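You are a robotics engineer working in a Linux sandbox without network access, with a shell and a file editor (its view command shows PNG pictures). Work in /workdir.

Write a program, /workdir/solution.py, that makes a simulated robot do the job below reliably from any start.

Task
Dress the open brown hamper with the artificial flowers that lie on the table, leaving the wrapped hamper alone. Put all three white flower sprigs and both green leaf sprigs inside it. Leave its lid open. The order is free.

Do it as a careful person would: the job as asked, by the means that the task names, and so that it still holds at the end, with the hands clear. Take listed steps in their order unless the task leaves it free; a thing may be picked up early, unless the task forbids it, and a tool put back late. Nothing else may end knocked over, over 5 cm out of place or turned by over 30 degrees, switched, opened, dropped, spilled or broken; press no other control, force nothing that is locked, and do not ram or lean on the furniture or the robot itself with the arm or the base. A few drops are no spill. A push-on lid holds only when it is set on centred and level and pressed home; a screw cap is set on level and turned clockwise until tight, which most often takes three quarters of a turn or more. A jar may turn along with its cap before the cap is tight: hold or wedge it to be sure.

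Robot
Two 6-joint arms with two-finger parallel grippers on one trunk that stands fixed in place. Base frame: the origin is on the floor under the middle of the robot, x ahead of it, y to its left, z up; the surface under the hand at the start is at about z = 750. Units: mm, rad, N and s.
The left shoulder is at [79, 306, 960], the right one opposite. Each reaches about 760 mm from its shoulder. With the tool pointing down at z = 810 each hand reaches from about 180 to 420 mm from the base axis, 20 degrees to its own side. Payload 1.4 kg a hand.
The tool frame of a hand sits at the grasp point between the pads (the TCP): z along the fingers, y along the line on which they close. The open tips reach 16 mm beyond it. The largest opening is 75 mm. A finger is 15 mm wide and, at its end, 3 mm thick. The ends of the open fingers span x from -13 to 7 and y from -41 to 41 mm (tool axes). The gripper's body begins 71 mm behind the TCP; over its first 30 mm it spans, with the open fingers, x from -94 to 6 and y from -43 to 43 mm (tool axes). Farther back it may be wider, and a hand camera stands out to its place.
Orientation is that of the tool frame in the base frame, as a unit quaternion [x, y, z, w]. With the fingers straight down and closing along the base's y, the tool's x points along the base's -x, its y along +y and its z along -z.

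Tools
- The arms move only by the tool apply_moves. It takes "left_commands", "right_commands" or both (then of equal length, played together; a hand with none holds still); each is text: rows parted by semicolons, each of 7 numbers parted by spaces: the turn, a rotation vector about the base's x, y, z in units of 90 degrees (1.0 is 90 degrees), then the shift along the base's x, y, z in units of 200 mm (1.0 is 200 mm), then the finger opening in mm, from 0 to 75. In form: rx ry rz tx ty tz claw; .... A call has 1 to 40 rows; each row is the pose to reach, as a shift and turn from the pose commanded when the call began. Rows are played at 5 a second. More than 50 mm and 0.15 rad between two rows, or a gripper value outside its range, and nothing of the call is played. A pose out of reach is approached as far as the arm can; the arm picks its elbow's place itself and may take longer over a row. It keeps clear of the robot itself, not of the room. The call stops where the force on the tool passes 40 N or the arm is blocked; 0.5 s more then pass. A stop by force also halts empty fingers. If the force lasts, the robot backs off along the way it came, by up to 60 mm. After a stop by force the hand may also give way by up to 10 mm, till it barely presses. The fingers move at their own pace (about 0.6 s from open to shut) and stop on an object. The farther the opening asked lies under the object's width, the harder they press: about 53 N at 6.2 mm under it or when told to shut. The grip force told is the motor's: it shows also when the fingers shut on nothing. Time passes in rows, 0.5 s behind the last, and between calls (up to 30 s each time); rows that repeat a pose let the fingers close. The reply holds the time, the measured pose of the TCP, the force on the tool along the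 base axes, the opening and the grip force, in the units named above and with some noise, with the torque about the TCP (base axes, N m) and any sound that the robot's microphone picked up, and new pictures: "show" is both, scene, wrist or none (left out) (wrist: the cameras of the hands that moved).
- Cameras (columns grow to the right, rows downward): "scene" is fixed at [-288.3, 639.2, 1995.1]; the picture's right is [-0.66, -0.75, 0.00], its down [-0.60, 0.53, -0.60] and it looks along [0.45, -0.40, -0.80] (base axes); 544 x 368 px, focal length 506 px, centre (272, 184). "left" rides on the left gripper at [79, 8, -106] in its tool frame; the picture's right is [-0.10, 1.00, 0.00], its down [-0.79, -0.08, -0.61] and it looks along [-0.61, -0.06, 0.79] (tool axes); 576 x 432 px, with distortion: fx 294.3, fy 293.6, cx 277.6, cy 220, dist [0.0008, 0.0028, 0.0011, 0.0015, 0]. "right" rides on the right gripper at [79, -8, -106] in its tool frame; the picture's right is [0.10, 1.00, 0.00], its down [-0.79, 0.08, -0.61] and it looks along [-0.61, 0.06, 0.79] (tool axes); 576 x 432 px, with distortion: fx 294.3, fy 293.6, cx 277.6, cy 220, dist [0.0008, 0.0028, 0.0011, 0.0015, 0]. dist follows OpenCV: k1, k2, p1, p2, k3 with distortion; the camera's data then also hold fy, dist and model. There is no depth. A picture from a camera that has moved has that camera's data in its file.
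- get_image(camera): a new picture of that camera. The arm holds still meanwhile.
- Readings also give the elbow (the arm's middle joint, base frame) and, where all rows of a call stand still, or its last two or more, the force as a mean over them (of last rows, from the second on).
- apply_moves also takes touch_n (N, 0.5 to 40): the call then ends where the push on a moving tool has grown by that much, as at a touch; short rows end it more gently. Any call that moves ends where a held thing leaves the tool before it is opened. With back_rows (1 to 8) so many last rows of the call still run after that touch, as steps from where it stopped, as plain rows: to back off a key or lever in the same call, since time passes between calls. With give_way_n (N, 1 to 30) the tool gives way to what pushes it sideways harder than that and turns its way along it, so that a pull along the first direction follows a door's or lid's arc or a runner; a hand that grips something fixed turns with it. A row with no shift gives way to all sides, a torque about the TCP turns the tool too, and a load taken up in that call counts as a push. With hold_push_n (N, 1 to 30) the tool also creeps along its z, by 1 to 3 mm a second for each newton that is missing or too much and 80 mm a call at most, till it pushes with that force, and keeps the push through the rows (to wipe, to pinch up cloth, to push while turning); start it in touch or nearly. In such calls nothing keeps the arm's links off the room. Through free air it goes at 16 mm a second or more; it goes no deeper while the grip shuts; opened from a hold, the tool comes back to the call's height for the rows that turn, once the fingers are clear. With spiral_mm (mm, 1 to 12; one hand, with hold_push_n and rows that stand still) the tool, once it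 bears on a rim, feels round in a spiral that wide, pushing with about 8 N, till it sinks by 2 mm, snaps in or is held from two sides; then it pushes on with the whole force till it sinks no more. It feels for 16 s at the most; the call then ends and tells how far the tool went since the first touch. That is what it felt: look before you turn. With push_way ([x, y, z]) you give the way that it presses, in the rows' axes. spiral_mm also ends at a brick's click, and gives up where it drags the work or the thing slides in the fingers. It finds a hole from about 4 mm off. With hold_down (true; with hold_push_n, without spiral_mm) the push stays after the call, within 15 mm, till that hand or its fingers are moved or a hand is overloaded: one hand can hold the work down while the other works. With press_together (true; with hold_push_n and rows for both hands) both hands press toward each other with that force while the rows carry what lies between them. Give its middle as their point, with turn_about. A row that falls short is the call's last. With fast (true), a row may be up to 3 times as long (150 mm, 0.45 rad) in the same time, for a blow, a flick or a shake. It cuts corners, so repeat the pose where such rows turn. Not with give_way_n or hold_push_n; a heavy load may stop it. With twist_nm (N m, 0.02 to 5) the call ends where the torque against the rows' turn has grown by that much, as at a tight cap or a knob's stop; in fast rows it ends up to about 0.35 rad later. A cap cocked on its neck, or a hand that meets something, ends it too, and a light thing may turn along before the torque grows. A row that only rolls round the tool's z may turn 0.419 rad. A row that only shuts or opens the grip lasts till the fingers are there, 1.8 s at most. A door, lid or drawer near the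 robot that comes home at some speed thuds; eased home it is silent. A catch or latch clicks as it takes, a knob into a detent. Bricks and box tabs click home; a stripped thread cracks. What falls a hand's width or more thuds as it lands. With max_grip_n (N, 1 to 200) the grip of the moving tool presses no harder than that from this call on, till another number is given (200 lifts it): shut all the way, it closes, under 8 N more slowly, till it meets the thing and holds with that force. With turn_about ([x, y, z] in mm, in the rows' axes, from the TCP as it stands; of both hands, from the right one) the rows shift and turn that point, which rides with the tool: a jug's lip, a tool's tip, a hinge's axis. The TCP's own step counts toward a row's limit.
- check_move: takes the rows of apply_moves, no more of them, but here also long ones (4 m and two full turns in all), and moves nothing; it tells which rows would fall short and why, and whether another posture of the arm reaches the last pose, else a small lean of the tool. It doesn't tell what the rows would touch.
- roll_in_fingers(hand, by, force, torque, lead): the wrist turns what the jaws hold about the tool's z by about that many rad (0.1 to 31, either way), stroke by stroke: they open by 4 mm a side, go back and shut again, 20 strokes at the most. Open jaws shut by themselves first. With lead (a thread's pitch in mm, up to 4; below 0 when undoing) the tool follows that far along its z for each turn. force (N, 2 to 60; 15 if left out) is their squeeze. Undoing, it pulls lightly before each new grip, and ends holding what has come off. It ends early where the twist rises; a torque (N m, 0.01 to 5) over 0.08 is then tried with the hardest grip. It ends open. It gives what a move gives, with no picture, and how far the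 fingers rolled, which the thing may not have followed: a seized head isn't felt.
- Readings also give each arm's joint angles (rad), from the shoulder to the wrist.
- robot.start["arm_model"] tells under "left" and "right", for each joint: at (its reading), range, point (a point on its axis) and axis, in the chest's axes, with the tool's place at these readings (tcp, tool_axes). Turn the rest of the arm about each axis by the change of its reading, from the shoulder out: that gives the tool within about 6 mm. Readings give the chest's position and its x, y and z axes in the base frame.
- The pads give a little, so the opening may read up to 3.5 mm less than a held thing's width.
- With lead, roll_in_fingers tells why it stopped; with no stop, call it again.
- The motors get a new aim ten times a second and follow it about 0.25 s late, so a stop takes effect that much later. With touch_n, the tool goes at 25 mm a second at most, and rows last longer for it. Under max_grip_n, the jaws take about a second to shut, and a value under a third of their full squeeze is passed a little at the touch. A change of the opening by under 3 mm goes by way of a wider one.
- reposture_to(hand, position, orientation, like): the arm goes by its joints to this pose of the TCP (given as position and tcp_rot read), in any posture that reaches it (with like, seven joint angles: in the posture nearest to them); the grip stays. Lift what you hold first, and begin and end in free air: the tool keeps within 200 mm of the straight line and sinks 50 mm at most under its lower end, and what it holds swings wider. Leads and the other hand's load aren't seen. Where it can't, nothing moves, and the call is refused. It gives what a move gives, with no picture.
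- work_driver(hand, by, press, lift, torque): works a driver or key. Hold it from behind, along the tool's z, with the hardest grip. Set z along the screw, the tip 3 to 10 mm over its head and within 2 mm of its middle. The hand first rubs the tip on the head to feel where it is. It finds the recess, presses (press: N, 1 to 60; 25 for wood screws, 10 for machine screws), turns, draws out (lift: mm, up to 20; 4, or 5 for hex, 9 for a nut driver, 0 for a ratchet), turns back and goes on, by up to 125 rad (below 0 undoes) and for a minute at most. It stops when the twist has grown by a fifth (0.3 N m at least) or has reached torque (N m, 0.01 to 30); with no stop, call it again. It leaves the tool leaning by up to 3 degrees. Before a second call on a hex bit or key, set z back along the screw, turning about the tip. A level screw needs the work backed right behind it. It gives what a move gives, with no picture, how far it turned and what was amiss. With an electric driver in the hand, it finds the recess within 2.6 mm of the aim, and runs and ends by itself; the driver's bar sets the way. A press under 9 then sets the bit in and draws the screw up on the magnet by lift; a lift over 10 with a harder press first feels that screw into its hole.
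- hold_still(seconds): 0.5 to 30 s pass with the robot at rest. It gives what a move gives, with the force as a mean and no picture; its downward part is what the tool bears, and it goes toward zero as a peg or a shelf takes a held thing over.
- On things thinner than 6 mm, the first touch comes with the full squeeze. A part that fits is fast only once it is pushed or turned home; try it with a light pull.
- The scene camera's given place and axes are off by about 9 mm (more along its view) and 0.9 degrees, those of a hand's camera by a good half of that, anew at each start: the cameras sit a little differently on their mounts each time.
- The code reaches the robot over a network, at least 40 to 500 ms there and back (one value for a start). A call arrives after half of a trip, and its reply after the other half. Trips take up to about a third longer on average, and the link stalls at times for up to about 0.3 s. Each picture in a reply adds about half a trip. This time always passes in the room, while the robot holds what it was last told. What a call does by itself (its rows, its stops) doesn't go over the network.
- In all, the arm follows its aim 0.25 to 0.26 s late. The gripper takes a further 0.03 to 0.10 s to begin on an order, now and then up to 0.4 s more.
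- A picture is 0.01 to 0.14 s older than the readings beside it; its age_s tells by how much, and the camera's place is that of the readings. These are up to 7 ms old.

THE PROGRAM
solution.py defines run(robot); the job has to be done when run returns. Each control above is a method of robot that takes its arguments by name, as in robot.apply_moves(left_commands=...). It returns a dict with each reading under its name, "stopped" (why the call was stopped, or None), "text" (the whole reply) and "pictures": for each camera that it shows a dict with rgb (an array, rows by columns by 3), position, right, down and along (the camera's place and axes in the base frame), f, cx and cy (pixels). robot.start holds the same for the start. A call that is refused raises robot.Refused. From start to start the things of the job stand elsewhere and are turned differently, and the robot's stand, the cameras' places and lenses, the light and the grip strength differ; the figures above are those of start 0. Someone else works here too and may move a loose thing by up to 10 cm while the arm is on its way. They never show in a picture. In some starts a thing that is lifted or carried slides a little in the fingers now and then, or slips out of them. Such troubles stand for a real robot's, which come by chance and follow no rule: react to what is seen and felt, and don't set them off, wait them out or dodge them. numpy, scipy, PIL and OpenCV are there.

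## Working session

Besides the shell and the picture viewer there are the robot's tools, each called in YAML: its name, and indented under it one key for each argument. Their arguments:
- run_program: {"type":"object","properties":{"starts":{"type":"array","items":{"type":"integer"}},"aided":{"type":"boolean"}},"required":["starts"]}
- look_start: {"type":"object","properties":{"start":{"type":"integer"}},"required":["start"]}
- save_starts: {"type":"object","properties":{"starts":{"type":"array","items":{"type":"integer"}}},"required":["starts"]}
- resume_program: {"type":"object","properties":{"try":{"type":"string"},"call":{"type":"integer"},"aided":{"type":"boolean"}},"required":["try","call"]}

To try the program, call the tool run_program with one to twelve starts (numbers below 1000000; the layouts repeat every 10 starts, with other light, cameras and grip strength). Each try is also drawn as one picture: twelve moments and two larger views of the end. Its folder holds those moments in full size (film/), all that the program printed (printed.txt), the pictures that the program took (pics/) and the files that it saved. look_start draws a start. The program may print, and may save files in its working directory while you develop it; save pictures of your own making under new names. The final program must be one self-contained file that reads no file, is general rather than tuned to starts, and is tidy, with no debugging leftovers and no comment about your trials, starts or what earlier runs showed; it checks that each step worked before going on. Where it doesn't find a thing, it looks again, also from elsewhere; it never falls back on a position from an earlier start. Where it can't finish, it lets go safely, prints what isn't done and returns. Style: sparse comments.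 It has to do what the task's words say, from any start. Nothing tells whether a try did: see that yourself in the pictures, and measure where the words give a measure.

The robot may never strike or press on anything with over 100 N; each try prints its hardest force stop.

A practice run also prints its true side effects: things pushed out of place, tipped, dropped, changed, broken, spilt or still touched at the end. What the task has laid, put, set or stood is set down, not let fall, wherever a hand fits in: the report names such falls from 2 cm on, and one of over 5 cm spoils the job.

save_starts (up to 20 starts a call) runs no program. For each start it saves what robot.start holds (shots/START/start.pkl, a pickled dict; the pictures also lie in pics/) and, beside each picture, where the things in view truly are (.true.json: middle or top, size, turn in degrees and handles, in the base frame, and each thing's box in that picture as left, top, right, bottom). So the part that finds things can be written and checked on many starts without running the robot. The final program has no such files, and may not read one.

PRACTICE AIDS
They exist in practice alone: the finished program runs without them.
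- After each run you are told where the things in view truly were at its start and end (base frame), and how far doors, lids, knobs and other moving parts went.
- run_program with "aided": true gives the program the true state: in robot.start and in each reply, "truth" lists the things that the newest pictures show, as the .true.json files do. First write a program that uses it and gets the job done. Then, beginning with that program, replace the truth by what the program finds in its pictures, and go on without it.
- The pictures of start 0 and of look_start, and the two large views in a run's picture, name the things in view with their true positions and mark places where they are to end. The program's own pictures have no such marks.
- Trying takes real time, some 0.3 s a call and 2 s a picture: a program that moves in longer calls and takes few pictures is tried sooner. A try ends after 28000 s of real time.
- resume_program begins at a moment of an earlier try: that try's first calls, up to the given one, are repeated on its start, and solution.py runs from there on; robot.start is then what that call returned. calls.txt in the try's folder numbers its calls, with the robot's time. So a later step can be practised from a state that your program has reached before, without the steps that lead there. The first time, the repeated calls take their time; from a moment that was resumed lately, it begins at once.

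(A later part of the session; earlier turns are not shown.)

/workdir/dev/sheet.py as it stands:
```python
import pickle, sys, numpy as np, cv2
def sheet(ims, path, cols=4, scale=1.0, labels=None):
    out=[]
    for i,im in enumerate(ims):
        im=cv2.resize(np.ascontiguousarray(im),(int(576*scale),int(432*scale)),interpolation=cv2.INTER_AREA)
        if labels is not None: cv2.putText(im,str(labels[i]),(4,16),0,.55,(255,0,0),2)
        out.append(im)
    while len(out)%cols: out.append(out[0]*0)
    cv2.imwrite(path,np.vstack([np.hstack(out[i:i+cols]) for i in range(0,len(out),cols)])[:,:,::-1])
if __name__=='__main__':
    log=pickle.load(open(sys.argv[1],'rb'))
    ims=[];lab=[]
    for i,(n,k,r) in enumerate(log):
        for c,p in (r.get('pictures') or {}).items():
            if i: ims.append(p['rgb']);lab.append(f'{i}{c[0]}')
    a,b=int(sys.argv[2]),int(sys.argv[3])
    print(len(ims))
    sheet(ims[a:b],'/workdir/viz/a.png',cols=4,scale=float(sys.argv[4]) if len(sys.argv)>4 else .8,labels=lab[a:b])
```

```bash
cd /workdir/dev; cat p5_plan.py
```

```text
# ---------------------------------------------------------------- planning

GRASP_OPENING, RELEASE_OPENING, LOOK_OPENING = 30., 18., 4.
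HIGH_HOVER, LOW_HOVER = 85., 28.
CROWDED = .75
MAP_CORNER, MAP_STEP, MAP_SIZE = np.array([-200., -1000.]), 5., (400, 260)


def search(cost, lo, hi, first, rounds, each, seeds=None):
    """Minimise a cost over a box by sampling, then by ever finer sampling round the best."""
    lo, hi = np.array(lo, float), np.array(hi, float)
    X = RNG.uniform(lo, hi, (first, len(lo)))
    if seeds is not None:
        X = np.vstack([np.clip(seeds, lo, hi), X])
    c = cost(X)
    for done in np.arange(rounds) / rounds:
        best = np.argsort(c)[:int(40 - 30 * done)]
        X, c = X[best], c[best]
        parents = X[(RNG.random(each) ** 2 * len(X)).astype(int)]
        step = RNG.normal(size=parents.shape) * (RNG.random(parents.shape) < max(.3, 2 / len(lo)))
        new = np.clip(parents + step * (hi - lo) * .14 * .1 ** done, lo, hi)
        X, c = np.vstack([X, new]), np.r_[c, cost(new)]
    return X[np.argmin(c)], c.min()


def load_balls(back, front, pitch, head_ahead):
    """Balls along a held sprig that reaches from back to front, counted from the tips along the heading."""
    back, front, pitch, head_ahead = np.broadcast_arrays(back, front, pitch, head_ahead)
    tail, head = np.where(head_ahead, back + 3, front - 3), np.where(head_ahead, front - 15, back + 15)
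    s = tail[..., None] + (head - tail)[..., None] * np.linspace(0, 1, 8)
    c, n = np.cos(pitch)[..., None], np.sin(pitch)[..., None]
    return np.stack(np.broadcast_arrays(-s * c, 0 * s, 12 + s * n, np.array([0] * 6 + [5, 12]), 24), -1)


class Space:
    """What is known about the room round the arms, and what it costs to be somewhere in it."""

    def __init__(self, calibration):
        self.calibration = calibration
        self.caution = 1.
        self.free = np.zeros(MAP_SIZE, np.uint8)
        self.mark_free(np.array([[240, -620], [240, 620]]))

    @property
    def hamper(self):
        return self.calibration['hamper']

    def mark_free(self, points):
        """The space over these points, and from there back to the robot, is taken to hold nothing else."""
        points = np.vstack([points[:, :2] + shift for shift in ([0, 0], [-40, 45], [-40, -45])])
        outline = np.vstack([points, points * [0, 1] - [200, 0], points * [0, .5] - [200, 0]])
        cells = np.round((outline - MAP_CORNER) / MAP_STEP).astype(np.int32)
        cv2.fillConvexPoly(self.free, cv2.convexHull(cells), 1)
        self.beyond = MAP_STEP * (cv2.distanceTransform(1 - self.free, cv2.DIST_L2, 5)
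                                  - cv2.distanceTransform(self.free, cv2.DIST_L2, 5))

    def judge(self, hand, q, opening, load=None, lowest=None):
        """For each posture: crowding (0: all the clearance wanted, 1: touching), a cost, and how far it
        reaches into space that isn't known to be free."""
        tool = hand_balls(opening)
        bulky = tool[:, 2] < -50
        if load is not None:
            tool = np.concatenate([np.broadcast_to(tool, load.shape[:-2] + tool.shape), load], -2)
        C, radius, wanted = arm_balls(hand, q, tool)
        z = C[..., 2]
        d = np.minimum(robot_distance(hand, q, C, tool.shape[-2]), hamper_distance(self.hamper, C))
        d = np.where(np.pad(bulky, (0, len(radius) - len(bulky))), np.minimum(d, z - TABLE - FLOOR), d)
        if lowest is not None:
            d = np.minimum(d, z - lowest)
        room = joint_room(q - self.calibration[hand])
        crowding = np.maximum(np.maximum(1 - (d - radius) / wanted, 0).max(-1), (room < .05) * (1.5 - 10 * room))
        cost = 6 * crowding ** 2 + 20 * np.maximum(crowding - .55, 0) + ramp(room, .15, .05)
        cell = np.clip(((C[..., :2] - MAP_CORNER) / MAP_STEP).astype(int), 0, np.array(MAP_SIZE[::-1]) - 1)
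        beyond = np.maximum(self.beyond[cell[..., 1], cell[..., 0]] + radius + 8, 0) * ramp(z - radius, 1130, 1080)
        of_hand, of_arm = (part.max(-1) for part in np.split(beyond, [tool.shape[-2]], -1))
        depth = np.maximum(of_hand, of_arm)
        return crowding, cost + self.caution * (of_hand / 60 + of_arm / 25 + (depth / 130) ** 2), depth

    def judge_stroke(self, hand, Q, opening, load=None):
        """The same for strokes of several postures each; those out of reach are not looked at further."""
        room = joint_room(Q - self.calibration[hand]).min(1)
        crowding, cost = 5 - room, 300 - 100 * room
        ok = room > .05
        if ok.any():
            if load is not None and load.ndim == 3:
                load = load[ok, None]
            crowding[ok], cost[ok], _ = (value.max(1) for value in self.judge(hand, Q[ok], opening, load))
        return crowding, cost


def stroke(hand, tip, R, heights, lean):
    """Postures with the tips at these heights over a spot; on the way up the tool may lean for reach."""
    out = unit((tip - ROOT[hand]) * [1, 1, 0])
    Q = []
    for height in heights:
        share = lean[:, None] * (height / heights[-1]) ** 2
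        turn = Rot.from_rotvec(np.cross(out, UP) * share).as_matrix()
        Q.append(tip_posture(hand, tip + UP * height, turn @ R))
    return np.stack(Q, 1)


PICK_HEIGHTS = (0., LOW_HOVER, 55., HIGH_HOVER)
PLACE_HEIGHTS = (0., 30., 60., 85., 110., 135., 165.)
PICK_LO, PICK_HI = [0, 0, -.3, -.55, 0], [1, 1.999, .8, .55, .2]
PLACE_LO, PLACE_HI = [-45, -45, -.55, 0, -.35, -.7, 0], [45, 45, .55, 1.999, .35, .7, .4]


def pick_options(space, hand, sprig, X):
    """X: place along the stem, which way the hand faces, pitch, roll and lean."""
    s = sprig.grips[np.minimum((X[:, 0] * len(sprig.grips)).astype(int), len(sprig.grips) - 1)]
    flipped, pitch, roll = X[:, 1] >= 1, X[:, 2], X[:, 3]
    tip = sprig.at(s) + UP * 7 * np.abs(np.sin(pitch))[:, None]
    Q = stroke(hand, tip, tool_axes(sprig.angle + np.pi * flipped, pitch, roll), PICK_HEIGHTS, X[:, 4])
    crowding, cost = space.judge_stroke(hand, Q, GRASP_OPENING)
    back, front = np.where(flipped, s - sprig.head, sprig.tail - s), np.where(flipped, s - sprig.tail, sprig.head - s)
    cost += (pitch / .45) ** 2 + (roll / .2) ** 2 + (X[:, 4] / .3) ** 2 + ((back + front) / 110) ** 2
    return dict(Q=Q, crowding=crowding, cost=cost, tip=tip, hold=np.stack([back, front, pitch, ~flipped], -1))


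def place_options(space, hand, hold, X, laid=()):
    """X: the sprig's middle and its turn in the hamper, which way the hand faces, slope, roll and lean."""
    back, front, pitch, head_ahead = hold.T
    yaw = space.hamper[2] + np.pi / 2 + X[:, 2] + np.pi * (X[:, 3] >= 1)
    slope, roll = X[:, 4], X[:, 5]
    tip = from_hamper(space.hamper, np.c_[X[:, :2], np.full(len(X), FLOOR)])
    tip -= heading(yaw) * ((back + front) / 2)[:, None]
    lift = np.maximum(-slope * front, -slope * back)
    tip[:, 2] += lift + 7 * np.abs(np.sin(pitch))
    Q = stroke(hand, tip, tool_axes(yaw, pitch + slope, roll), PLACE_HEIGHTS, X[:, 6])
    crowding, cost = space.judge_stroke(hand, Q, RELEASE_OPENING, load_balls(back, front, pitch, head_ahead > 0))
    cost += (lift / 12) ** 2 + (roll / .5) ** 2 + (X[:, 6] / .4) ** 2
    for points in laid:
        cost += .4 * ramp(np.linalg.norm(to_hamper(space.hamper, tip)[:, None, :2] - points, axis=-1).min(1), 25, 8)
    return dict(Q=Q, crowding=crowding, cost=cost, tip=tip, yaw=yaw)


def plan_transfer(space, sprig):
    """The hand and the pick option from which the sprig is best laid in the hamper; None for both if there is none."""
    n = len(PICK_LO)

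    def judge(hand, X):
        pick = pick_options(space, hand, sprig, X[:, :n])
        place = place_options(space, hand, pick['hold'], X[:, n:])
        return np.maximum(pick['crowding'], place['crowding']), pick['cost'] + place['cost']

    def plan(hand):
        X = RNG.uniform(PICK_LO, PICK_HI, (1500, n))
        picks = X[np.argsort(pick_options(space, hand, sprig, X)['cost'])[:250]]
        seeds = np.c_[np.repeat(picks, 20, 0), RNG.uniform(PLACE_LO, PLACE_HI, (5000, len(PLACE_LO)))]
        x, cost = search(lambda X: judge(hand, X)[1], PICK_LO + PLACE_LO, PICK_HI + PLACE_HI, 1, 30, 200, seeds)
        return judge(hand, x[None])[0][0] > CROWDED, cost, hand, tuple(x[:n])

    plans = []
    for attempt in range(6):
        plans += map(plan, HANDS)
        crowded, cost, hand, x = min(plans)
        if not crowded and cost < 4 + 3 * attempt:
            break
    say('transfer', hand, sprig, np.array(x) * [100, 1, 57, 57, 57], 'cost %.1f' % cost, crowded, attempt)
    return (None, None) if crowded else (hand, np.array(x))


def hump(values, floor=0.):
    """How far values along a path rise above the floor, leaving aside what only fades away from either end."""
    fading = np.maximum(np.minimum.accumulate(values, -1), np.minimum.accumulate(values[..., ::-1], -1)[..., ::-1])
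    return (values - np.maximum(fading, floor)).max(-1)


def plan_path(space, hand, start, goal, opening, load=None):
    """Postures that lead clear of everything from start to goal, or None."""
    direct = np.linspace(start, goal, 5)
    ends = forward(hand, direct[::4])

    def judge(X, count):
        corners = direct + np.pad(X.reshape(-1, 3, 6), ((0, 0), (1, 1), (0, 0)))
        legs = np.diff(corners, axis=1)
        Q = (corners[:, :-1, None] + np.linspace(0, 1, count)[:, None] * legs[:, :, None]).reshape(len(X), -1, 6)
        crowding, cost, depth = space.judge(hand, Q, opening, load, lowest=TABLE + 40)
        if load is not None:
            cost += (np.maximum(ends['p'][:, 0].min() - forward(hand, Q)['p'][..., 0], 0) / 60) ** 2
        length = np.linalg.norm(legs * [2, 1.5, 1.5, 1, 1, .5], axis=-1)
        per_length = .6 + .15 * length + (cost + depth / 12).reshape(len(X), 4, count).mean(2)
        return corners, crowding, depth, 2 * hump(cost) + hump(depth) / 5 + (per_length * length).sum(1)

    def detours(count):
        """Paths that first draw up and back from either end."""
        shifts = RNG.uniform([-200, -120, 0], [40, 120, 330], (count, 2, 3)) * RNG.random((count, 1, 1)) ** .5
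        first, last = np.moveaxis(inverse(hand, ends['p'] + shifts, ends['R']), 1, 0)
        corners = np.stack([first, (first + last) / 2, last], 1) - direct[1:4]
        return (corners + RNG.normal(size=corners.shape) * [[.1], [.25], [.1]]).reshape(count, -1)

    best, path = np.zeros((1, 18)), None
    for count, effort in ((7, 50), (10, 120), (13, 250)):
        seeds = np.vstack([best * np.linspace(0, 1, 8)[:, None], detours(12 * effort)])
        best = search(lambda X: judge(X, count)[3], [-1.2] * 18, [1.2] * 18, 1, 36, effort, seeds)[0][None]
        corners, crowding, depth, c = (value[0] for value in judge(best, 30))
        say('path', '%.1f' % c, '%.2f %.2f %.2f' % (crowding.max(), hump(crowding), hump(depth)))
        if hump(crowding, CROWDED + .1) < .05:
            path = corners[1:]
            if hump(depth, 10) < 6 and hump(crowding, .4) < .05:
                break
    return path


def visibility(view, camera, hamper, points, covered):
    """How well each camera (from 0 to 1) shows each point; covered marks the pixels that are of no use."""
    uv, depth = view.project(camera, points)
    clear = cv2.erode((~covered).astype(np.uint8), disc(31), borderValue=0)
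    sight = camera[0][..., None, :] - points
    distance = np.linalg.norm(sight, axis=-1)
    on_table = points[:, 2] < TABLE + 50
    flat = ramp(sight[..., 2] / distance, .5, .85) * ramp(distance, 520, 330) * ~hamper_hides(hamper, camera[0], points)
    return view.lookup(clear, uv) * (depth > 150) * np.where(on_table, flat, ramp(distance, 650, 400))


def plan_look(space, view, start, points, worth, used):
    """A posture from which the hand's camera shows the points that are worth most, away from the used places."""
    hand = view.name
    covered = view.finger_mask(LOOK_OPENING) > 0

    def postures(X):
        out = np.arctan2(X[:, 1] - ROOT[hand][1], X[:, 0] - ROOT[hand][0])
        return tip_posture(hand, X[:, :3], tool_axes(out + X[:, 3], X[:, 4], X[:, 5]))

    def judge(Q):
        camera = view.hand_camera(Q)
        crowding, cost, _ = space.judge(hand, Q, LOOK_OPENING, lowest=TABLE + 70)
        for place in used:
            cost += 4 * ramp(np.linalg.norm(camera[0] - place, axis=-1), 110, 30)
        gain = visibility(view, camera, space.hamper, points, covered) @ worth / worth.sum()
        return gain, 2 * cost + .3 * np.linalg.norm(Q - start, axis=-1) - 20 * gain + 100 * (crowding > .4)

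    y = ROOT[hand][1]
    x, cost = search(lambda X: judge(postures(X))[1], [170, y - 450, TABLE + 90, -1.9, -.6, -.5],
                     [560, y + 450, TABLE + 300, 1.9, .6, .5], 3000, 16, 150)
    q = postures(x[None])
    return q[0], judge(q)[0][0], cost
```

```bash
cd /workdir/dev; cat p6_job.py; cat build.py devtail.py
```

```text
# ---------------------------------------------------------------- moving

PARKED = {'left': np.array([.95, -.2, 1.95, 1.3, 0, 0]), 'right': np.array([-.95, -.2, 1.95, 1.3, 0, 0])}
BRISK, GENTLE = 24., 12.


class Trouble(Exception):
    """A step did not work out; the job goes on from a new look."""


def spaced(hand, corners, step):
    """Postures along the straight joint path through the corners, at most a step apart, slower toward the ends."""
    dense = np.vstack([np.linspace(a, b, 30, endpoint=False) for a, b in zip(corners, corners[1:])] + [corners[-1]])
    f = forward(hand, dense)
    moved = [np.linalg.norm(np.diff(f[part], axis=0), axis=-1) for part in ('p', 'wrist')]
    turned = np.linalg.norm(np.diff(f['R'], axis=0), axis=(1, 2)) / np.sqrt(2)
    way = np.r_[0, np.cumsum(np.maximum.reduce(moved + [230 * turned]) + 1e-6)]
    count = int(way[-1] / step) + 2
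    marks = np.cumsum(np.r_[.5, np.ones(count - 2), .5]) * way[-1] / (count - 1)
    return np.stack([np.interp(marks, way, joint) for joint in dense.T], 1)


class Arms:
    """Moves in true postures, which are the read ones plus the calibration's offsets."""

    def __init__(self, robot, space):
        self.robot, self.space, self.reply = robot, space, robot.start
        self.aim = {hand: self.read(hand) for hand in HANDS}
        self.opening = dict.fromkeys(HANDS, 75)
        self.parked = set()

    def read(self, hand):
        return inverse(hand, *read_pose(self.reply, hand))

    def posture(self, hand):
        return self.read(hand) + self.space.calibration[hand]

    def tip(self, hand):
        f = forward(hand, self.posture(hand))
        return f['p'] + f['R'] @ TIP

    def holding(self, hand):
        return self.opening[hand] == 0 and self.reply[hand + '_grip_width'] > .7

    def send(self, hand, postures, opening, show='none'):
        start, poses = forward(hand, self.aim[hand]), forward(hand, postures)
        turns = Rot.from_matrix(poses['R'] @ start['R'].T).as_rotvec() / (np.pi / 2)
        rows = np.c_[turns, (poses['p'] - start['p']) / 200, np.full(len(postures), opening)]
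        text = '; '.join(' '.join(f'{v:.5f}' for v in row) for row in rows)
        self.reply = self.robot.apply_moves(**{hand + '_commands': text}, show=show)
        cut_short = self.reply['stopped'] or 'out of reach' in self.reply['text']
        self.aim[hand] = self.read(hand) if cut_short else postures[-1]
        self.opening[hand] = opening
        self.parked.discard(hand)
        return not cut_short

    def follow(self, hand, postures, opening, step=BRISK, trust=.4, show='none'):
        """Go through the postures. The soft arm trails its aim; trust is the share of that lag made up for."""
        self.aim[hand] = self.aim[hand] + trust * (self.read(hand) - self.aim[hand])
        path = spaced(hand, np.vstack([self.aim[hand], postures - self.space.calibration[hand]]), step)
        if show != 'none':
            path = np.vstack([path, path[-1]])
        parts = np.array_split(path, len(path) // 28 + 1)
        return all(self.send(hand, part, opening, show if part is parts[-1] else 'none') for part in parts)

    def grip(self, hand, opening):
        for _ in range(2):
            if self.send(hand, np.tile(self.aim[hand], (3, 1)), opening):
                break

    def ease(self, hand, depth=0.):
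        """Stop pressing, but for an aim that much below where the hand is."""
        p, R = read_pose(self.reply, hand)
        self.send(hand, inverse(hand, p - depth * UP, R)[None], self.opening[hand])

    def release(self, hand):
        self.ease(hand)
        self.grip(hand, RELEASE_OPENING)

    def lag(self, hand):
        return forward(hand, self.read(hand))['p'] - forward(hand, self.aim[hand])['p']

    def travel(self, hand, goal, opening, load=None, show='none'):
        """Go to a posture by a clear path, with the other arm out of the way."""
        if goal is not PARKED[hand]:
            self.park(other_hand(hand))
        start = self.posture(hand)
        path = plan_path(self.space, hand, start, goal, opening, load)
        if path is None:
            raise Trouble(f'no clear path for the {hand} arm')
        arrived = self.follow(hand, path, opening, show=show)
        if load is not None and not self.holding(hand):
            return
        if not arrived or np.linalg.norm(self.lag(hand)) > 30:
            self.space.caution = 2.
            self.retreat(hand, np.vstack([start, path]), opening)
            raise Trouble(f'the {hand} arm met something')

    def retreat(self, hand, path, opening):
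        """Go back to the beginning of a path from somewhere on it."""
        path = spaced(hand, path, GENTLE)
        here = np.argmin(np.linalg.norm(path - self.posture(hand), axis=1))
        self.follow(hand, path[here::-1], opening, GENTLE)

    def park(self, hand):
        if hand not in self.parked:
            self.travel(hand, PARKED[hand], RELEASE_OPENING)
            self.parked.add(hand)


# ---------------------------------------------------------------- the job

TABLE_SPOTS = np.array([[x, y, TABLE] for x in range(200, 740, 55) for y in range(-660, 661, 55)], float)


def finger_offset(view, opening):
    """How far along the tool's y the camera shows the middle between the fingers."""
    y, z = np.meshgrid(np.arange(-45, 45.1, .5), np.arange(-6, 9, 2.))
    uv, _ = view.project(view.mount, np.dstack([np.full(y.shape, 4.), y, z]))
    shade = np.log(view.lookup(view.image, uv).max(-1) + 1).mean(0)
    band = np.arange(int(opening) - 10, int(opening) + 24)
    middles = np.arange(90 - 16, 90 + 17)
    odd = np.abs(shade[middles[:, None] + band] - shade[middles[:, None] - band]).sum(1)
    return (middles[np.argmin(odd)] - 90) / 2


class Job:
    def __init__(self, robot):
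        views = [View(robot.start, name) for name in CAMERAS]
        self.views = {view.name: view for view in views}
        self.calibration = Calibration(views)
        self.space = Space(self.calibration)
        self.arms = Arms(robot, self.space)
        self.sprigs, self.awkward, self.laid, self.used, self.surveyed = [], [], [], [], set()
        self.unseen, self.suspected = np.ones(len(TABLE_SPOTS), bool), np.zeros(len(TABLE_SPOTS), bool)
        self.likely = .3 + ramp(TABLE_SPOTS[:, 0], 600, 450) * ramp(np.abs(TABLE_SPOTS[:, 1]), 650, 450)
        for hand in HANDS:
            self.space.mark_free(self.arms.tip(hand) + 45 * heading(np.arange(8) * np.pi / 4))
        self.calibration.restart_at(self.calibration.locate(views)[0])
        self.fit_hamper(views)
        for hand in HANDS:
            self.note_sprigs(self.views[hand])

    def new_views(self):
        reply = self.arms.reply
        views = [View(reply, name) for name in CAMERAS if name in reply['pictures']]
        self.views.update({view.name: view for view in views})
        return views

    def fit_hamper(self, views):
        """Tells whether the views show the hamper, and where it was thought to be."""
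        before = self.space.hamper.copy()
        share = self.calibration.follow(views) if views[0].name == 'scene' else self.calibration.refine(views)
        self.space.mark_free(from_hamper(self.space.hamper, HULL))
        say('hamper', self.space.hamper * [1, 1, 57.3], 'share %.2f' % share, [np.degrees(self.calibration[h]) for h in HANDS])
        moved = (np.abs(self.space.hamper - before) > [25, 25, .12]).any()
        if moved and self.laid:
            self.suspect(before)
        return share > .35 and not moved

    def note_sprigs(self, view):
        """Bring the list of the sprigs on the table up to date with a picture."""
        camera = self.calibration.camera(view)

        def shown(points):
            return visibility(view, camera, self.space.hamper, points, view.hidden) > .25

        found = [sprig for sprig in find_sprigs(TopView(view, camera, TABLE))
                 if not in_hamper(self.space.hamper, sprig.at(np.median(sprig.grips)))]
        self.unseen &= ~shown(TABLE_SPOTS)
        self.suspected &= self.unseen
        earlier, self.sprigs = self.sprigs, list(found)
        for old in earlier:
            if any(old.distance(new.points()).min() < 18 and abs(np.sin(new.angle - old.angle)) < .2 for new in found):
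                continue
            if shown(old.at(np.linspace(old.tail, old.neck, 8))).mean() < .6:
                self.sprigs.append(old)
            else:
                self.suspect(old.origin)
        for new in found:
            self.space.mark_free(new.points())
            self.likely[new.distance(TABLE_SPOTS) < 90] = 6
        say('found', found)
        return found

    def suspect(self, point):
        """A sprig may have come to lie anywhere near this point."""
        near = np.linalg.norm(TABLE_SPOTS[:, :2] - point[:2], axis=1) < 170
        self.unseen[near], self.suspected[near], self.likely[near] = True, True, 6

    def look(self, points, worth, hands=HANDS):
        """Show the points to whichever hand's camera sees them best; None if none does."""
        plans = {hand: plan_look(self.space, self.views[hand], self.arms.posture(hand), points, worth, self.used)
                 for hand in hands}
        hand = min(plans, key=lambda hand: plans[hand][2])
        posture, gain, cost = plans[hand]
        say('look', hand, 'gain %.2f cost %.1f' % (gain, cost))
        if gain < .02 or cost > 60:
            return None
        self.arms.travel(hand, posture, LOOK_OPENING, show='both')
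        self.fit_hamper(self.new_views())
        self.used.append(self.calibration.camera(self.views[hand])[0])
        return self.note_sprigs(self.views[hand])

    def survey_hamper(self, hand):
        """A look at the whole hamper also tells where this arm truly is."""
        if hand not in self.surveyed:
            outline = from_hamper(self.space.hamper, HULL[HULL[:, 2] > 100])
            self.look(outline, np.ones(len(outline)), [hand])
            self.surveyed.add(hand)

    def uppermost(self):
        """The sprigs whose stems lie freest of the others, the one nearest to the arm at work first."""
        def gap(sprig):
            stem = sprig.at(np.linspace(sprig.tail, sprig.neck, 20))
            return min([other.distance(stem).min() for other in self.sprigs if other is not sprig] + [8])

        def way(sprig):
            failures = sum(sprig.distance(point) < 20 for point in self.awkward)
            return failures, min(np.linalg.norm(self.arms.tip(hand) - sprig.origin) + 500 * (hand in self.arms.parked)
                                 for hand in HANDS)

        return sorted((sprig for sprig in self.sprigs if gap(sprig) > max(map(gap, self.sprigs)) - 1), key=way)

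    def look_at(self, target):
        points, worth = [], []
        for sprig in self.sprigs:
            margin = 20 if sprig.whole else 60
            line = sprig.at(np.linspace(sprig.tail - margin, sprig.head + margin, 9))
            points += [line + side * heading(sprig.angle + np.pi / 2) for side in (-25, 0, 25)]
            worth += [1 if sprig is target else .15 * (target.distance(line).min() < 100)] * 27
        self.survey_hamper(HANDS[int(target.origin[1] < self.space.hamper[1])])
        return self.look(np.vstack(points), np.array(worth))

    def find_next(self):
        """Look until a sprig that can be taken is in full view; None if the table shows no more."""
        self.used = []
        doubts, sweeps = 0, 0
        for _ in range(16):
            if self.sprigs:
                target = self.uppermost()[0]
                found = self.look_at(target)
                if found is None:
                    self.sprigs.remove(target)
            else:
                missing = len(self.laid) < SPRIG_COUNT
                worth = (self.unseen if missing else self.suspected) * self.likely
                found = self.look(TABLE_SPOTS, worth) if worth.any() else None
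                if found is None:
                    sweeps += 1
                    if sweeps > missing:
                        return None
                    self.unseen[:] = True
            shown = [sprig for sprig in self.uppermost() if sprig in (found or [])]
            doubts += len(shown) > 0
            for sprig in sorted(shown, key=lambda sprig: not sprig.whole):
                if sprig.whole or doubts > 3:
                    return sprig if sprig.whole else replace(sprig, head=max(sprig.head, sprig.neck + 45))
        return None

    def pick(self, hand, sprig, x):
        """Take the sprig by its stem; returns how it is held."""
        arms = self.arms
        opening = np.clip(2 * sprig.room - 14, 16, GRASP_OPENING)

        def plan():
            option = pick_options(self.space, hand, sprig, x[None])
            if option['crowding'][0] > CROWDED + .1:
                raise Trouble('no room for the hand at the sprig')
            return option['Q'][0], option['hold'][0], option['tip'][0]

        def seen_again(tolerance):
            self.fit_hamper(self.new_views())
            view = self.views[hand]
            again = match_sprig(sprig, TopView(view, self.calibration.camera(view), TABLE), spot, tolerance)
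            say('again', again and (again.origin - sprig.origin, round(np.degrees(again.angle - sprig.angle))))
            if again is None:
                self.note_sprigs(view)
                self.suspect(spot)
                raise Trouble('the sprig is not where it was')
            return again

        Q, hold, spot = plan()
        arms.travel(hand, Q[-1], 50, show='both')
        sprig = seen_again(25)
        Q, hold, spot = plan()
        try:
            arms.follow(hand, Q[:0:-1], opening, GENTLE, show='wrist')
            sprig = seen_again(12)
            side = forward(hand, Q[0])['R'][:, 1] * [1, 1, 0]
            offset = finger_offset(self.views[hand], opening)
            sprig = replace(sprig, origin=sprig.origin - offset * side)
            Q, hold, spot = plan()
            R = forward(hand, Q[0])['R']
            say('low', arms.tip(hand) - spot, 'offset', offset)
            for depth in (14, 24):
                down = tip_posture(hand, spot + np.outer([14, -depth], UP), R)
                arms.follow(hand, down[int(depth > 14):], opening, 9, trust=float(depth == 14))
                say('pressed', arms.tip(hand) - spot, arms.lag(hand), arms.reply[hand + '_ft_force'])
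                if arms.reply['stopped'] or arms.lag(hand)[2] > 6:
                    break
            if arms.tip(hand)[2] > TABLE + 16:
                raise Trouble('the fingers did not get down to the table')
            self.calibration.touch(hand, arms.read(hand))
            arms.ease(hand, 5 + opening / 2 * abs(R[2, 1]))
            say('eased', arms.tip(hand) - spot, arms.reply[hand + '_ft_force'])
            arms.grip(hand, 0)
            say('grip', arms.reply[hand + '_grip_width'], arms.tip(hand) - spot)
            if not arms.holding(hand):
                raise Trouble('the fingers missed the stem')
        except Trouble:
            arms.grip(hand, opening)
            arms.follow(hand, Q[2:], opening, GENTLE, trust=0)
            raise
        arms.follow(hand, Q[1:], 0, GENTLE, trust=0)
        if not arms.holding(hand):
            arms.follow(hand, Q[2:], opening, GENTLE)
        self.check_held(hand)
        return Q, hold

    def carry(self, hand, goal, hold, show='none'):
        self.arms.travel(hand, goal, 0, load_balls(*hold), show)
        self.check_held(hand)

    def check_held(self, hand):
        if not self.arms.holding(hand):
            self.suspect(self.arms.tip(hand))
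            raise Trouble('the sprig slipped out of the fingers')

    def hover(self, hand, hold, avoid):
        """Bring the sprig over the hamper, and plan its last way down from a look at the hamper from there."""
        x, settled = None, False

        def options(X):
            return place_options(self.space, hand, np.tile(hold, (len(X), 1)), X, avoid)

        def cost(X):
            return options(X)['cost'] + (0 if x is None else 2 * np.abs(X - x)[:, 2:4].sum(1))

        for _ in range(5):
            x, _ = search(cost, PLACE_LO, PLACE_HI, 4000, 16, 200, None if x is None else x[None])
            option = {name: value[0] for name, value in options(x[None]).items()}
            say('place', x * [1, 1, 57, 1, 57, 57, 57], 'cost %.1f crowding %.2f' % (option['cost'], option['crowding']))
            if option['crowding'] > CROWDED + .1:
                raise Trouble('no room for the hand in the hamper')
            if settled and np.abs(option['Q'][-1] - self.arms.posture(hand)).max() < .15:
                return option
            self.carry(hand, option['Q'][-1], hold, 'both')
            settled = self.fit_hamper(self.new_views())
        raise Trouble('the hamper could not be made out')

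    def place(self, hand, hold):
        """Lay the held sprig on the hamper's floor, or on the sprigs that lie there."""
        arms, avoid = self.arms, list(self.laid)
        for highest in (22, 22, 40):
            option = self.hover(hand, hold, avoid)
            Q = option['Q']
            for part in (Q[:1:-1], Q[1::-1]):
                free = arms.follow(hand, part, 0, GENTLE) and np.linalg.norm(arms.lag(hand)) < 18
                say('down', arms.tip(hand) - option['tip'], arms.lag(hand), arms.reply[hand + '_ft_force'])
                if not free:
                    break
            if arms.holding(hand) and np.linalg.norm(arms.tip(hand) - option['tip']) < highest + 6:
                break
            arms.retreat(hand, Q[::-1], 0)
            self.check_held(hand)
            avoid += [to_hamper(self.space.hamper, option['tip'][None])[:, :2]] * 3
        else:
            raise Trouble('the hand does not get down into the hamper')
        arms.release(hand)
        arms.follow(hand, Q[1:], RELEASE_OPENING, 16, trust=0, show='wrist')
        self.new_views()
        points = option['tip'] + np.linspace(*hold[:2], 9)[:, None] * heading(option['yaw'])
        if not self.shows_laid(hand, points):
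            self.look(points, np.ones(len(points)), [hand])
            if not self.shows_laid(hand, points):
                self.suspect(option['tip'])
                raise Trouble('the sprig is not to be seen in the hamper')
        self.laid.append(to_hamper(self.space.hamper, points)[:, :2])

    def shows_laid(self, hand, points):
        view, way = self.views[hand], points[-1] - points[0]
        floor = TopView(view, self.calibration.camera(view), TABLE + FLOOR)
        green = floor.strip(floor.green, points.mean(0), np.arctan2(way[1], way[0]), reach=90, width=40)
        say('laid', (green.sum(0) > 1).sum())
        return (green.sum(0) > 1).sum() > 40

    def put_back(self, hand, Q, hold):
        self.carry(hand, Q[-1], hold)
        self.arms.follow(hand, Q[-2::-1], 0, GENTLE)
        self.arms.release(hand)
        self.arms.follow(hand, Q[1:], RELEASE_OPENING, GENTLE)

    def transfer(self, sprig):
        hand, x = plan_transfer(self.space, sprig)
        if hand is None:
            self.awkward.append(sprig.origin)
            raise Trouble('no hand has room to move the sprig')
        self.survey_hamper(hand)
        Q, hold = self.pick(hand, sprig, x)
        self.sprigs = [other for other in self.sprigs if other.distance(sprig.origin) > 5]
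        try:
            self.place(hand, hold)
        except Trouble:
            self.suspect(sprig.origin)
            if self.arms.holding(hand):
                self.put_back(hand, Q, hold)
            raise

    def let_go(self, hand):
        """Lower a sprig that can't be taken anywhere till it rests on something, and leave it there."""
        arms = self.arms
        path = [arms.posture(hand)]
        tip, R = arms.tip(hand), forward(hand, path[0])['R']
        for height in np.arange(tip[2] - 20, TABLE - 20, -20):
            path.append(tip_posture(hand, np.r_[tip[:2], height], R))
            if not arms.follow(hand, path[-1], 0, GENTLE, trust=0) or np.linalg.norm(arms.lag(hand)) > 16:
                break
        arms.release(hand)
        arms.follow(hand, np.array(path[::-1]), RELEASE_OPENING, GENTLE, trust=0)
        self.suspect(tip)

    def attempt(self, step, *arguments):
        """Run a step; tells whether it went well. No hand holds anything afterwards."""
        try:
            step(*arguments)
            return True
        except (Trouble, self.arms.robot.Refused) as trouble:
            print(f'Step given up: {trouble}')
            for hand in filter(self.arms.holding, HANDS):
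                self.let_go(hand)
            return False

    def fill_hamper(self):
        while sprig := self.find_next():
            self.transfer(sprig)

    def work(self):
        any(self.attempt(self.fill_hamper) for _ in range(12))
        for hand in HANDS:
            if not any(self.attempt(self.arms.park, hand) for _ in range(2)):
                print(f'Not done: the {hand} arm is not parked')
        print(f'{len(self.laid)} of {SPRIG_COUNT} sprigs are in the hamper')


def run(robot):
    Job(robot).work()
import sys,re,glob,os
os.chdir(os.path.dirname(os.path.abspath(__file__)))
parts=[open(f).read().strip('\n') for f in sorted(glob.glob('p[0-9]_*.py'))]
src='\n\n\n'.join(parts)+'\n'
if 'final' in sys.argv:
    src=''.join(l for l in src.splitlines(True) if not l.lstrip().startswith('say('))
else:
    src+=open('devtail.py').read()
compile(src,'s','exec')
open('../solution.py','w').write(src)
print(len(src.splitlines()),'lines')


import pickle, time, traceback
np.set_printoptions(precision=1, suppress=True, linewidth=250)
Sprig.__repr__ = lambda s: f"<{s.at((s.tail+s.head)/2)[:2].round()} a{np.degrees(s.angle)%360:.0f} L{s.head-s.tail:.0f} st{s.neck-s.tail:.0f} r{s.room}{' W' if s.whole else ''}>"
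REC = None
def say(*a):
    print(f"[{len(REC.log)-1} t{REC.t:.0f}]", *a, file=open('say.txt', 'a'))
class Rec:
    def __init__(s, robot):
        s.r = robot; s.log = [('start', {}, robot.start)]; s.start = robot.start; s.Refused = robot.Refused; s.t = 0
    def __getattr__(s, n):
        f = getattr(s.r, n)
        def g(**k):
            out = f(**k); s.log.append((n, k, out)); s.t = out.get('time', s.t)
            if out.get('stopped'): say('STOP', out['stopped'][:200]); print(len(s.log)-1, out['stopped'][:130])
            if 'sound' in out.get('text', '').lower() and 'thud' in out['text']: say('SOUND thud')
            return out
        return g
_run = run
def run(robot):
    global REC
    REC = Rec(robot)
    try:
        _run(REC)
    finally:
        pickle.dump(REC.log, open('log.pkl', 'wb'))
```

```bash
cd /workdir/dev; cat lib.py events.py; cat mock.py; nproc
```

```text
import pickle,json,time,sys
import glob
exec('\n\n'.join(open(f).read() for f in sorted(glob.glob('/workdir/dev/p[0-9]_*.py'))))
from sheet import sheet
say=print
np.set_printoptions(precision=1,suppress=True,linewidth=200)
HP={0:(304,102,-169),1:(398,138,-153),2:(400,134,-177),3:(453,121,93),4:(422,-1,-27),5:(467,49,-145),6:(453,45,-166),7:(445,81,-122),8:(391,136,-161),9:(423,13,-154)}
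SH={0:(0,0),1:(50,0),2:(50,0),3:(50,50),4:(100,-50),5:(150,0),6:(150,0),7:(100,-50),8:(50,0),9:(100,-50)}
TS=(((378,400),48,182),((400,352),-90,159),((340,-252),-3,180),((356,-150),-90,167),((419,-289),4,212))
def load(s): return pickle.load(open(f'/workdir/shots/{s}/start.pkl','rb'))
def herr(p,s):
    h=HP[s%10];return np.array([p[0]-h[0],p[1]-h[1],(np.degrees(p[2])-h[2]+180)%360-180])
def serr(sp,s):
    m=sp.at((sp.tail+sp.head)/2)[:2];i=int(np.argmin([np.linalg.norm(m-np.add(t[0],SH[s%10])) for t in TS]));c,y,L=TS[i]
    return f"#{i} d{m-np.add(c,SH[s%10])} a{(np.degrees(sp.angle)-y+90+180)%360-180:.0f} L{sp.head-sp.tail:.0f}/{L} stem{sp.neck-sp.tail:.0f} g{sp.grips[0]-sp.tail:.0f}..{sp.grips[-1]-sp.tail:.0f} r{sp.room} {'WHOLE' if sp.whole else ''}"
def draw(v,cam,pose=None,sprigs=(),hid=False):
    im=v.image.clip(0,255).astype(np.uint8).copy()
    if hid: im[cv2.Canny(v.hidden.astype(np.uint8)*255,1,2)>0]=(255,0,0)
    if pose is not None:
        for _,uv,_ in hamper_outlines(v,cam,pose): cv2.polylines(im,[uv.astype(np.int32)],True,(0,255,255),1)
    for s in sprigs:
        off=heading(s.angle+np.pi/2)*7
        for t,c in((s.tail,(255,0,0)),(s.neck,(255,160,0)),(s.head,(0,0,255) if s.whole else (255,0,255))):
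            a,b=v.project(cam,np.array([s.at(t)-off,s.at(t)+off])+UP*4)[0].astype(int);cv2.line(im,tuple(a),tuple(b),c,2)
        for u in v.project(cam,s.at(s.grips)+UP*4+off)[0].astype(int): cv2.circle(im,tuple(u),1,(0,200,255),-1)
    return im
import sys
from mock import *
rng=np.random.default_rng(int(sys.argv[1])); only=[int(a) for a in sys.argv[3:]]
def lines(sh): return [np.r_[c,TABLE+3]+np.r_[sh,0]+np.linspace(-L/2,L/2,15)[:,None]*heading(np.radians(y-90)) for c,y,L,_,_ in TS]
def free(P,sh,m=5): return all(box_distance(P-(np.array(lo)+hi)/2-np.r_[sh,0],(np.array(hi)-lo)/2).min()>m for lo,hi in BOXES.values())
for n in range(int(sys.argv[2])):
    lay=int(rng.integers(10)); sh=SH[lay]; h=HP[lay]; pose=np.array([h[0],h[1],np.radians(h[2])]); kind=n%3
    while True:
        d=rng.uniform(40,100)*heading(rng.uniform(0,7)); turn=rng.uniform(-.35,.35); Ls=lines(sh)
        if kind==0:
            k=int(rng.integers(5)); P=Ls.pop(k); m=P.mean(0); P=m+d+Rot.from_rotvec(UP*turn).apply(P-m)
            if hamper_distance(pose,P).min()>25 and not in_hamper(pose,P).any() and free(P,sh,15) and P[:,0].min()>200+sh[0] and np.linalg.norm(P[:,None]-np.vstack(Ls),axis=-1).min()>20:
                tr=rng.choice([60,110,200,300]); ev=move_sprig(k,(d[0],d[1],tr),turn); txt=f'sprig {k} {d[:2].round()} {turn:.2f} {tr}'; break
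        elif kind==1:
            dd=np.r_[d[:2],turn]; P=np.vstack(Ls); q=pose+dd
            if hamper_distance(q,P).min()>20 and not in_hamper(q,P).any() and free(from_hamper(q,HULL),sh) and from_hamper(q,BODY_HULL)[:,0].min()>175+sh[0]:
                k=int(rng.choice([0,0,1,3])); when=['held',1,4][rng.integers(3)]; ev=move_hamper(dd,k,when); txt=f'hamper {dd[:2].round()} {turn:.2f} {k} {when}'; break
        else:
            k,z=int(rng.integers(5)),int(rng.choice([20,60,120,200,250])); ev=slip(k,z); txt=f'slip {k} {z}'; break
    seed=int(rng.integers(1000))
    if only and n not in only: continue
    print(n,txt,end=' '); M=trial(lay,seed,events=[ev],quiet=not only)
if only: sheet([p for _,p in M.pics[:48]],'/workdir/viz/a.png',cols=8,scale=.4,labels=[l for l,_ in M.pics])
"""A crude stand-in for the robot, to try the program's logic on other layouts."""
import pickle,sys,time,copy,traceback,glob,io,contextlib
exec('\n\n'.join(open(f).read() for f in sorted(glob.glob('/workdir/dev/p[0-9]_*.py'))))
np.set_printoptions(precision=1,suppress=True,linewidth=250)
Sprig.__repr__ = lambda s: f"<{s.at((s.tail+s.head)/2)[:2].round()} a{np.degrees(s.angle)%360:.0f} L{s.head-s.tail:.0f} st{s.neck-s.tail:.0f} r{s.room}{' W' if s.whole else ''}>"
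from sheet import sheet
HP={0:(304,102,-169),1:(398,138,-153),2:(400,134,-177),3:(453,121,93),4:(422,-1,-27),5:(467,49,-145),6:(453,45,-166),7:(445,81,-122),8:(391,136,-161),9:(423,13,-154)}
SH={0:(0,0),1:(50,0),2:(50,0),3:(50,50),4:(100,-50),5:(150,0),6:(150,0),7:(100,-50),8:(50,0),9:(100,-50)}
TS=(((378,400),48,182,127,1),((400,352),-90,159,120,1),((340,-252),-3,180,135,1),((356,-150),-90,167,128,0),((419,-289),4,212,160,0))
BOXES=dict(organiser=((525,270,750),(720,440,1050)),wrapped=((520,-330,750),(720,-80,930)),tin=((455,-510,750),(535,-430,860)),jar=((460,-590,750),(530,-520,855)))
class Refused(Exception): pass
class Mock:
    Refused=Refused
    def __init__(s,layout,seed,hamper=None,events=()):
        s.rng=np.random.default_rng(seed); s.tmpl=pickle.load(open(f'/workdir/shots/{layout}/start.pkl','rb'))
        s.sh=np.r_[SH[layout%10],0]; h=hamper or HP[layout%10]; s.hamper=np.array([h[0],h[1],np.radians(h[2])],float)
        s.sprigs=[]
        for c,y,L,st,w in TS:
            a=np.radians(y-90); s.sprigs.append(dict(tail=np.r_[c,TABLE+3]+s.sh-heading(a)*L/2,way=heading(a),L=L,st=st,white=w,state='table'))
        s.dq={h:np.radians(s.rng.normal(size=6)*[.5,.5,.5,1.2,1.2,1.2]) for h in HANDS}
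        s.cmd={h:read_pose(s.tmpl,h) for h in HANDS}; s.q={h:inverse(h,*s.cmd[h]) for h in HANDS}
        s.open={h:75. for h in HANDS}; s.held={h:None for h in HANDS}; s.t=0; s.n=0; s.pics=[]; s.worst={}; s.events=list(events); s.falls=[]
        s.V={n:View(s.tmpl,n) for n in('scene',)+HANDS}; s.serr=s.rng.normal(size=6)*([.008]*3+[5]*3)
        s.slack=np.radians([.25,.45,.5,.5,.6,.6]); s.start=s.reply(('scene',)+HANDS,None)
    def true(s,h): return s.q[h]+s.dq[h]
    def render(s,name):
        v=s.V[name]; cam=nudged(v.given,s.serr) if name=='scene' else v.hand_camera(s.true(name))
        im=np.full((v.size[1],v.size[0],3),110,np.uint8)
        def poly(P,col):
            P=np.asarray(P,float); d=(P-cam[0])@cam[1][:,2]; f,b=P[d>25],P[d<=25]
            if not len(f): return
            if len(b):
                t=((d[d>25]-25)[:,None]/(d[d>25][:,None]-d[d<=25][None]))[...,None]; f=np.vstack([f,(f[:,None]+t*(b[None]-f[:,None])).reshape(-1,3)])
            l=(f-cam[0])@cam[1]; uv=l[:,:2]/l[:,2:]*v.focal+v.centre
            cv2.fillConvexPoly(im,cv2.convexHull((uv*4).astype(np.int32)),col,cv2.LINE_AA,2)
        def box(lo,hi): return np.array([[x,y,z] for x in(lo[0],hi[0]) for y in(lo[1],hi[1]) for z in(lo[2],hi[2])])+s.sh
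        def ball(c,r,col):
            l=(c-cam[0])@cam[1]
            if l[2]>40: cv2.circle(im,tuple(((l[:2]/l[2]*v.focal+v.centre)*4).astype(int).tolist()),int(4*r*v.focal[0]/l[2]),col,-1,cv2.LINE_AA,2)
        def sprig(p):
            side=unit(np.cross(p['way'],UP)); up=np.cross(side,p['way'])
            def rod(a,b,r): poly([e+r*(np.cos(k)*side+np.sin(k)*up) for e in(a,b) for k in np.arange(6)*1.047],(62,92,48))
            n=p['tail']+p['way']*p['st']; rod(p['tail'],n,2.3)
            for y in((-11,11) if p['white'] else (0,)):
                c=p['tail']+p['way']*(p['L']-11)+side*y+up*5; rod(n,c,.7); ball(c,11,(62,100,40))
                if p['white']: ball(c+up*3,7,(200,205,210))
        poly(box((190,-900,750),(950,640,750)),(195,195,195))
        for p in s.sprigs:
            if p['state']=='table': sprig(p)
        poly(box(*BOXES['wrapped']),(160,135,118)); poly(box(*BOXES['tin']),(200,110,150)); poly(box(*BOXES['organiser']),(185,185,190))
        for part in (BODY_HULL,LID_HULL): poly(from_hamper(s.hamper,part),(140,88,50))
        for p in s.sprigs:
            if p['state']=='in':
                e=to_hamper(s.hamper,cam[0]); m=to_hamper(s.hamper,p['tail']+p['way']*p['L']/2); c=m+(e-m)*(RIM-m[2])/(e[2]-m[2])
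                if e[2]<RIM or (abs(c[0])<85 and abs(c[1])<130): sprig(p)
            elif p['state']!='table': sprig(p)
        for h in HANDS:
            if h==name:
                f=forward(h,s.true(h)); w=s.open[h]/2
                fi=np.array([[6,w,16],[-4,w,16],[6,w+3,16],[6,w,-71],[6,w+23,-60],[6,w+23,-71],[-94,w,-62]])
                for part in(fi,fi*[1,-1,1],np.array([[x,y,z] for x in(6,-94) for y in(-50,50) for z in(-66,-85)])): poly(f['p']+part@f['R'].T,(55,55,56))
            else:
                for c,r,_ in zip(*arm_balls(h,s.true(h),hand_balls(s.open[h]))): ball(c,r,(60,60,60))
        im=(cv2.GaussianBlur(im,(0,0),.6)+s.rng.normal(size=im.shape)*2).clip(0,255).astype(np.uint8)
        g=v.given if name=='scene' else v.hand_camera(s.q[name])
        pic=dict(s.tmpl['pictures'][name]); pic.update(rgb=im,position=g[0],right=g[1][:,0],down=g[1][:,1],along=g[1][:,2]); s.pics.append((f'{s.n}{name[0]}',im))
        return pic
    def reply(s,cams,stopped):
        r=dict(time=s.t,stopped=stopped,text='',pictures={c:s.render(c) for c in cams})
        for h in HANDS:
            f=forward(h,s.q[h]); r.update({h+'_position':f['p'],h+'_tcp_rot':Rot.from_matrix(f['R']).as_quat(),h+'_grip_width':s.open[h],h+'_ft_force':np.zeros(3),h+'_grasp_force':0})
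        return r
    def drop(s,h):
        p=s.held[h][0]; s.held[h]=None; m=p['tail']+p['way']*p['L']/2; l=to_hamper(s.hamper,m)
        inside=abs(l[0])<85 and abs(l[1])<130; z=TABLE+3+FLOOR*inside; s.falls.append(round(m[2]-z))
        p['way']=unit(p['way']*[1,1,0]); m[2]=z; p['tail']=m-p['way']*p['L']/2; p['state']='in' if inside else 'table'
    def apply_moves(s,left_commands=None,right_commands=None,show='none',touch_n=None,**k):
        s.n+=1; stopped=None
        rows={h:np.array([[float(v) for v in r.split()] for r in t.split(';')]) for h,t in zip(HANDS,(left_commands,right_commands)) if t}
        for h,R in rows.items():
            Z=np.vstack([np.zeros(7),R]); assert len(R)<=40 and (R[:,6]>=0).all() and (R[:,6]<=75).all()
            r=Rot.from_rotvec(Z[:,:3]*np.pi/2)
            if np.linalg.norm(np.diff(Z[:,3:6],axis=0),axis=1).max()*200>50 or (r[1:]*r[:-1].inv()).magnitude().max()>.15: raise Refused('row too long')
        c0=dict(s.cmd)
        for i in range(len(next(iter(rows.values())))):
            for h,R in rows.items():
                row=R[i]; old=s.cmd[h]; s.cmd[h]=c0[h][0]+row[3:6]*200,Rot.from_rotvec(row[:3]*np.pi/2).as_matrix()@c0[h][1]
                s.t+=max(.2,np.linalg.norm(s.cmd[h][0]-old[0])/25 if touch_n else 0)/len(rows)
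                aim=inverse(h,*s.cmd[h]); s.worst['joint']=min(s.worst.get('joint',9),round(float(min((aim-Q_LO).min(),(Q_HI-aim).min(),aim[2]-FORE_BEND))*100))
                s.q[h]=np.clip(np.clip(s.q[h],aim-s.slack,aim+s.slack),Q_LO,Q_HI)
                f=forward(h,s.true(h)); tip=f['p']+f['R']@TIP; l=to_hamper(s.hamper,tip); floor=TABLE+FLOOR*(abs(l[0])<85 and abs(l[1])<130)
                if tip[2]<floor:
                    s.q[h]=inverse(h,f['p']+UP*(floor-tip[2]),f['R'])-s.dq[h]; f=forward(h,s.true(h)); tip=f['p']+f['R']@TIP
                if s.held[h]:
                    p,t,w=s.held[h]; p['tail']=f['p']+f['R']@t; p['way']=f['R']@w
                    if row[6]>4: s.drop(h)
                if not s.held[h]:
                    new=np.clip(row[6],s.open[h]-25,s.open[h]+25)
                    if new<3<s.open[h]:
                        for p in s.sprigs:
                            a=dot(tip-p['tail'],p['way']); d=(p['tail']+p['way']*a-tip)@f['R']
                            if 0<a<p['st'] and abs(d[0])<12 and abs(d[1])<s.wide/2-1 and -12<d[2]<1:
                                p['tail']=p['tail']-f['R'][:,1]*d[1]; p['state']='held'; s.held[h]=(p,(p['tail']-f['p'])@f['R'],p['way']@f['R']); new=2.7; break
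                    if new>=s.open[h]: s.wide=new
                    elif row[6]>3: s.wide=row[6]
                    s.open[h]=new
                C,r,_=arm_balls(h,s.true(h),hand_balls(s.open[h]))
                if s.held[h]:
                    p=s.held[h][0]; C=np.vstack([C,p['tail']+p['way']*np.linspace(0,p['L']-12,12)[:,None]]); r=np.r_[r,[2]*11,12]
                def note(k,d):
                    i=int(np.argmin(d))%len(C); d=d.min()
                    if d<s.worst.get(k,(999,))[0]: s.worst[k]=(round(float(d)),s.n)+((h[0]+str(i),'/'.join(f.name for f in traceback.extract_stack()[:-2] if f.name in('look','pick','hover','place','park','put_back','travel')),str(C[i].round().astype(int))) if d<12-10*(k=='hamper') else ())
                note('self',(robot_distance(h,s.true(h),C[:38],25)-r[:38])); note('hamper',(hamper_distance(s.hamper,C)-r))
                for k,(lo,hi) in BOXES.items():
                    lo,hi=np.array(lo)+s.sh,np.array(hi)+s.sh; note(k,(box_distance(C-(lo+hi)/2,(hi-lo)/2)-r))
                C2,r2,_=arm_balls(other_hand(h),s.true(other_hand(h)),hand_balls(s.open[other_hand(h)])); note('arms',(np.linalg.norm(C[:,None]-C2,axis=-1)-r[:,None]-r2).min())
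                for e in list(s.events):
                    res=e(s,h,tip)
                    if res: s.events.remove(e)
                    if isinstance(res,str): stopped=res
            if stopped: break
        s.t+=.9
        if stopped: say('STOP',stopped)
        return s.reply(dict(none=(),wrist=tuple(rows),scene=('scene',),both=('scene',)+tuple(rows))[show],stopped)
def move_sprig(k,d,turn=0):
    def e(s,h,tip):
        p=s.sprigs[k]
        if p['state']=='table' and np.linalg.norm(tip-p['tail']-p['way']*p['L']/2)<d[2]:
            m=p['tail']+p['way']*p['L']/2+np.r_[d[:2],0]; p['way']=Rot.from_rotvec(UP*turn).apply(p['way']); p['tail']=m-p['way']*p['L']/2; say('EVENT moved sprig',k); return True
    return e
def move_hamper(d,k=0,when='held'):
    def e(s,h,tip):
        if sum(p['state']=='in' for p in s.sprigs)==k and (s.held[h] and tip[2]>TABLE+70 if when=='held' else s.n>=when):
            for hh in HANDS:
                C,r,_=arm_balls(hh,s.true(hh),hand_balls(s.open[hh]))
                if min((hamper_distance(s.hamper+x,C)-r).min() for x in(0,d))<30: return
            for p in s.sprigs:
                if p['state']=='in': p['tail']=p['tail']+np.r_[d[:2],0]
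            s.hamper=s.hamper+d; say('EVENT moved hamper'); return True
    return e
def slip(k,z):
    def e(s,h,tip):
        if s.held[h] and sum(p['state']=='in' for p in s.sprigs)==k and tip[2]>TABLE+z:
            s.drop(h); s.open[h]=0; return 'held thing left'
    return e
M=None
def say(*a): print(f"[{M.n} t{M.t:.0f}]",*a)
def trial(layout,seed,hamper=None,events=(),quiet=False):
    global M,RNG
    RNG=np.random.default_rng(seed)
    M=Mock(layout,seed,hamper,events); t=time.time(); out=io.StringIO()
    with contextlib.redirect_stdout(out if quiet else sys.stdout):
        try: run(M)
        except Exception: traceback.print_exc()
    extra=[l for l in out.getvalue().splitlines() if not l.startswith('[')]
    print('RESULT',layout,seed,hamper,[p['state'] for p in M.sprigs].count('in'),'t%.0f calls %d pics %d cpu %.0f'%(M.t,M.n,len(M.pics),time.time()-t),M.worst,'falls',M.falls,extra,flush=True)
    return M
if __name__=='__main__':
    for a in sys.argv[1:]: trial(int(a),int(a),quiet=len(sys.argv)>2)
    sheet([p for _,p in M.pics[:36]],'/workdir/viz/a.png',cols=6,scale=.5,labels=[l for l,_ in M.pics])
2
```

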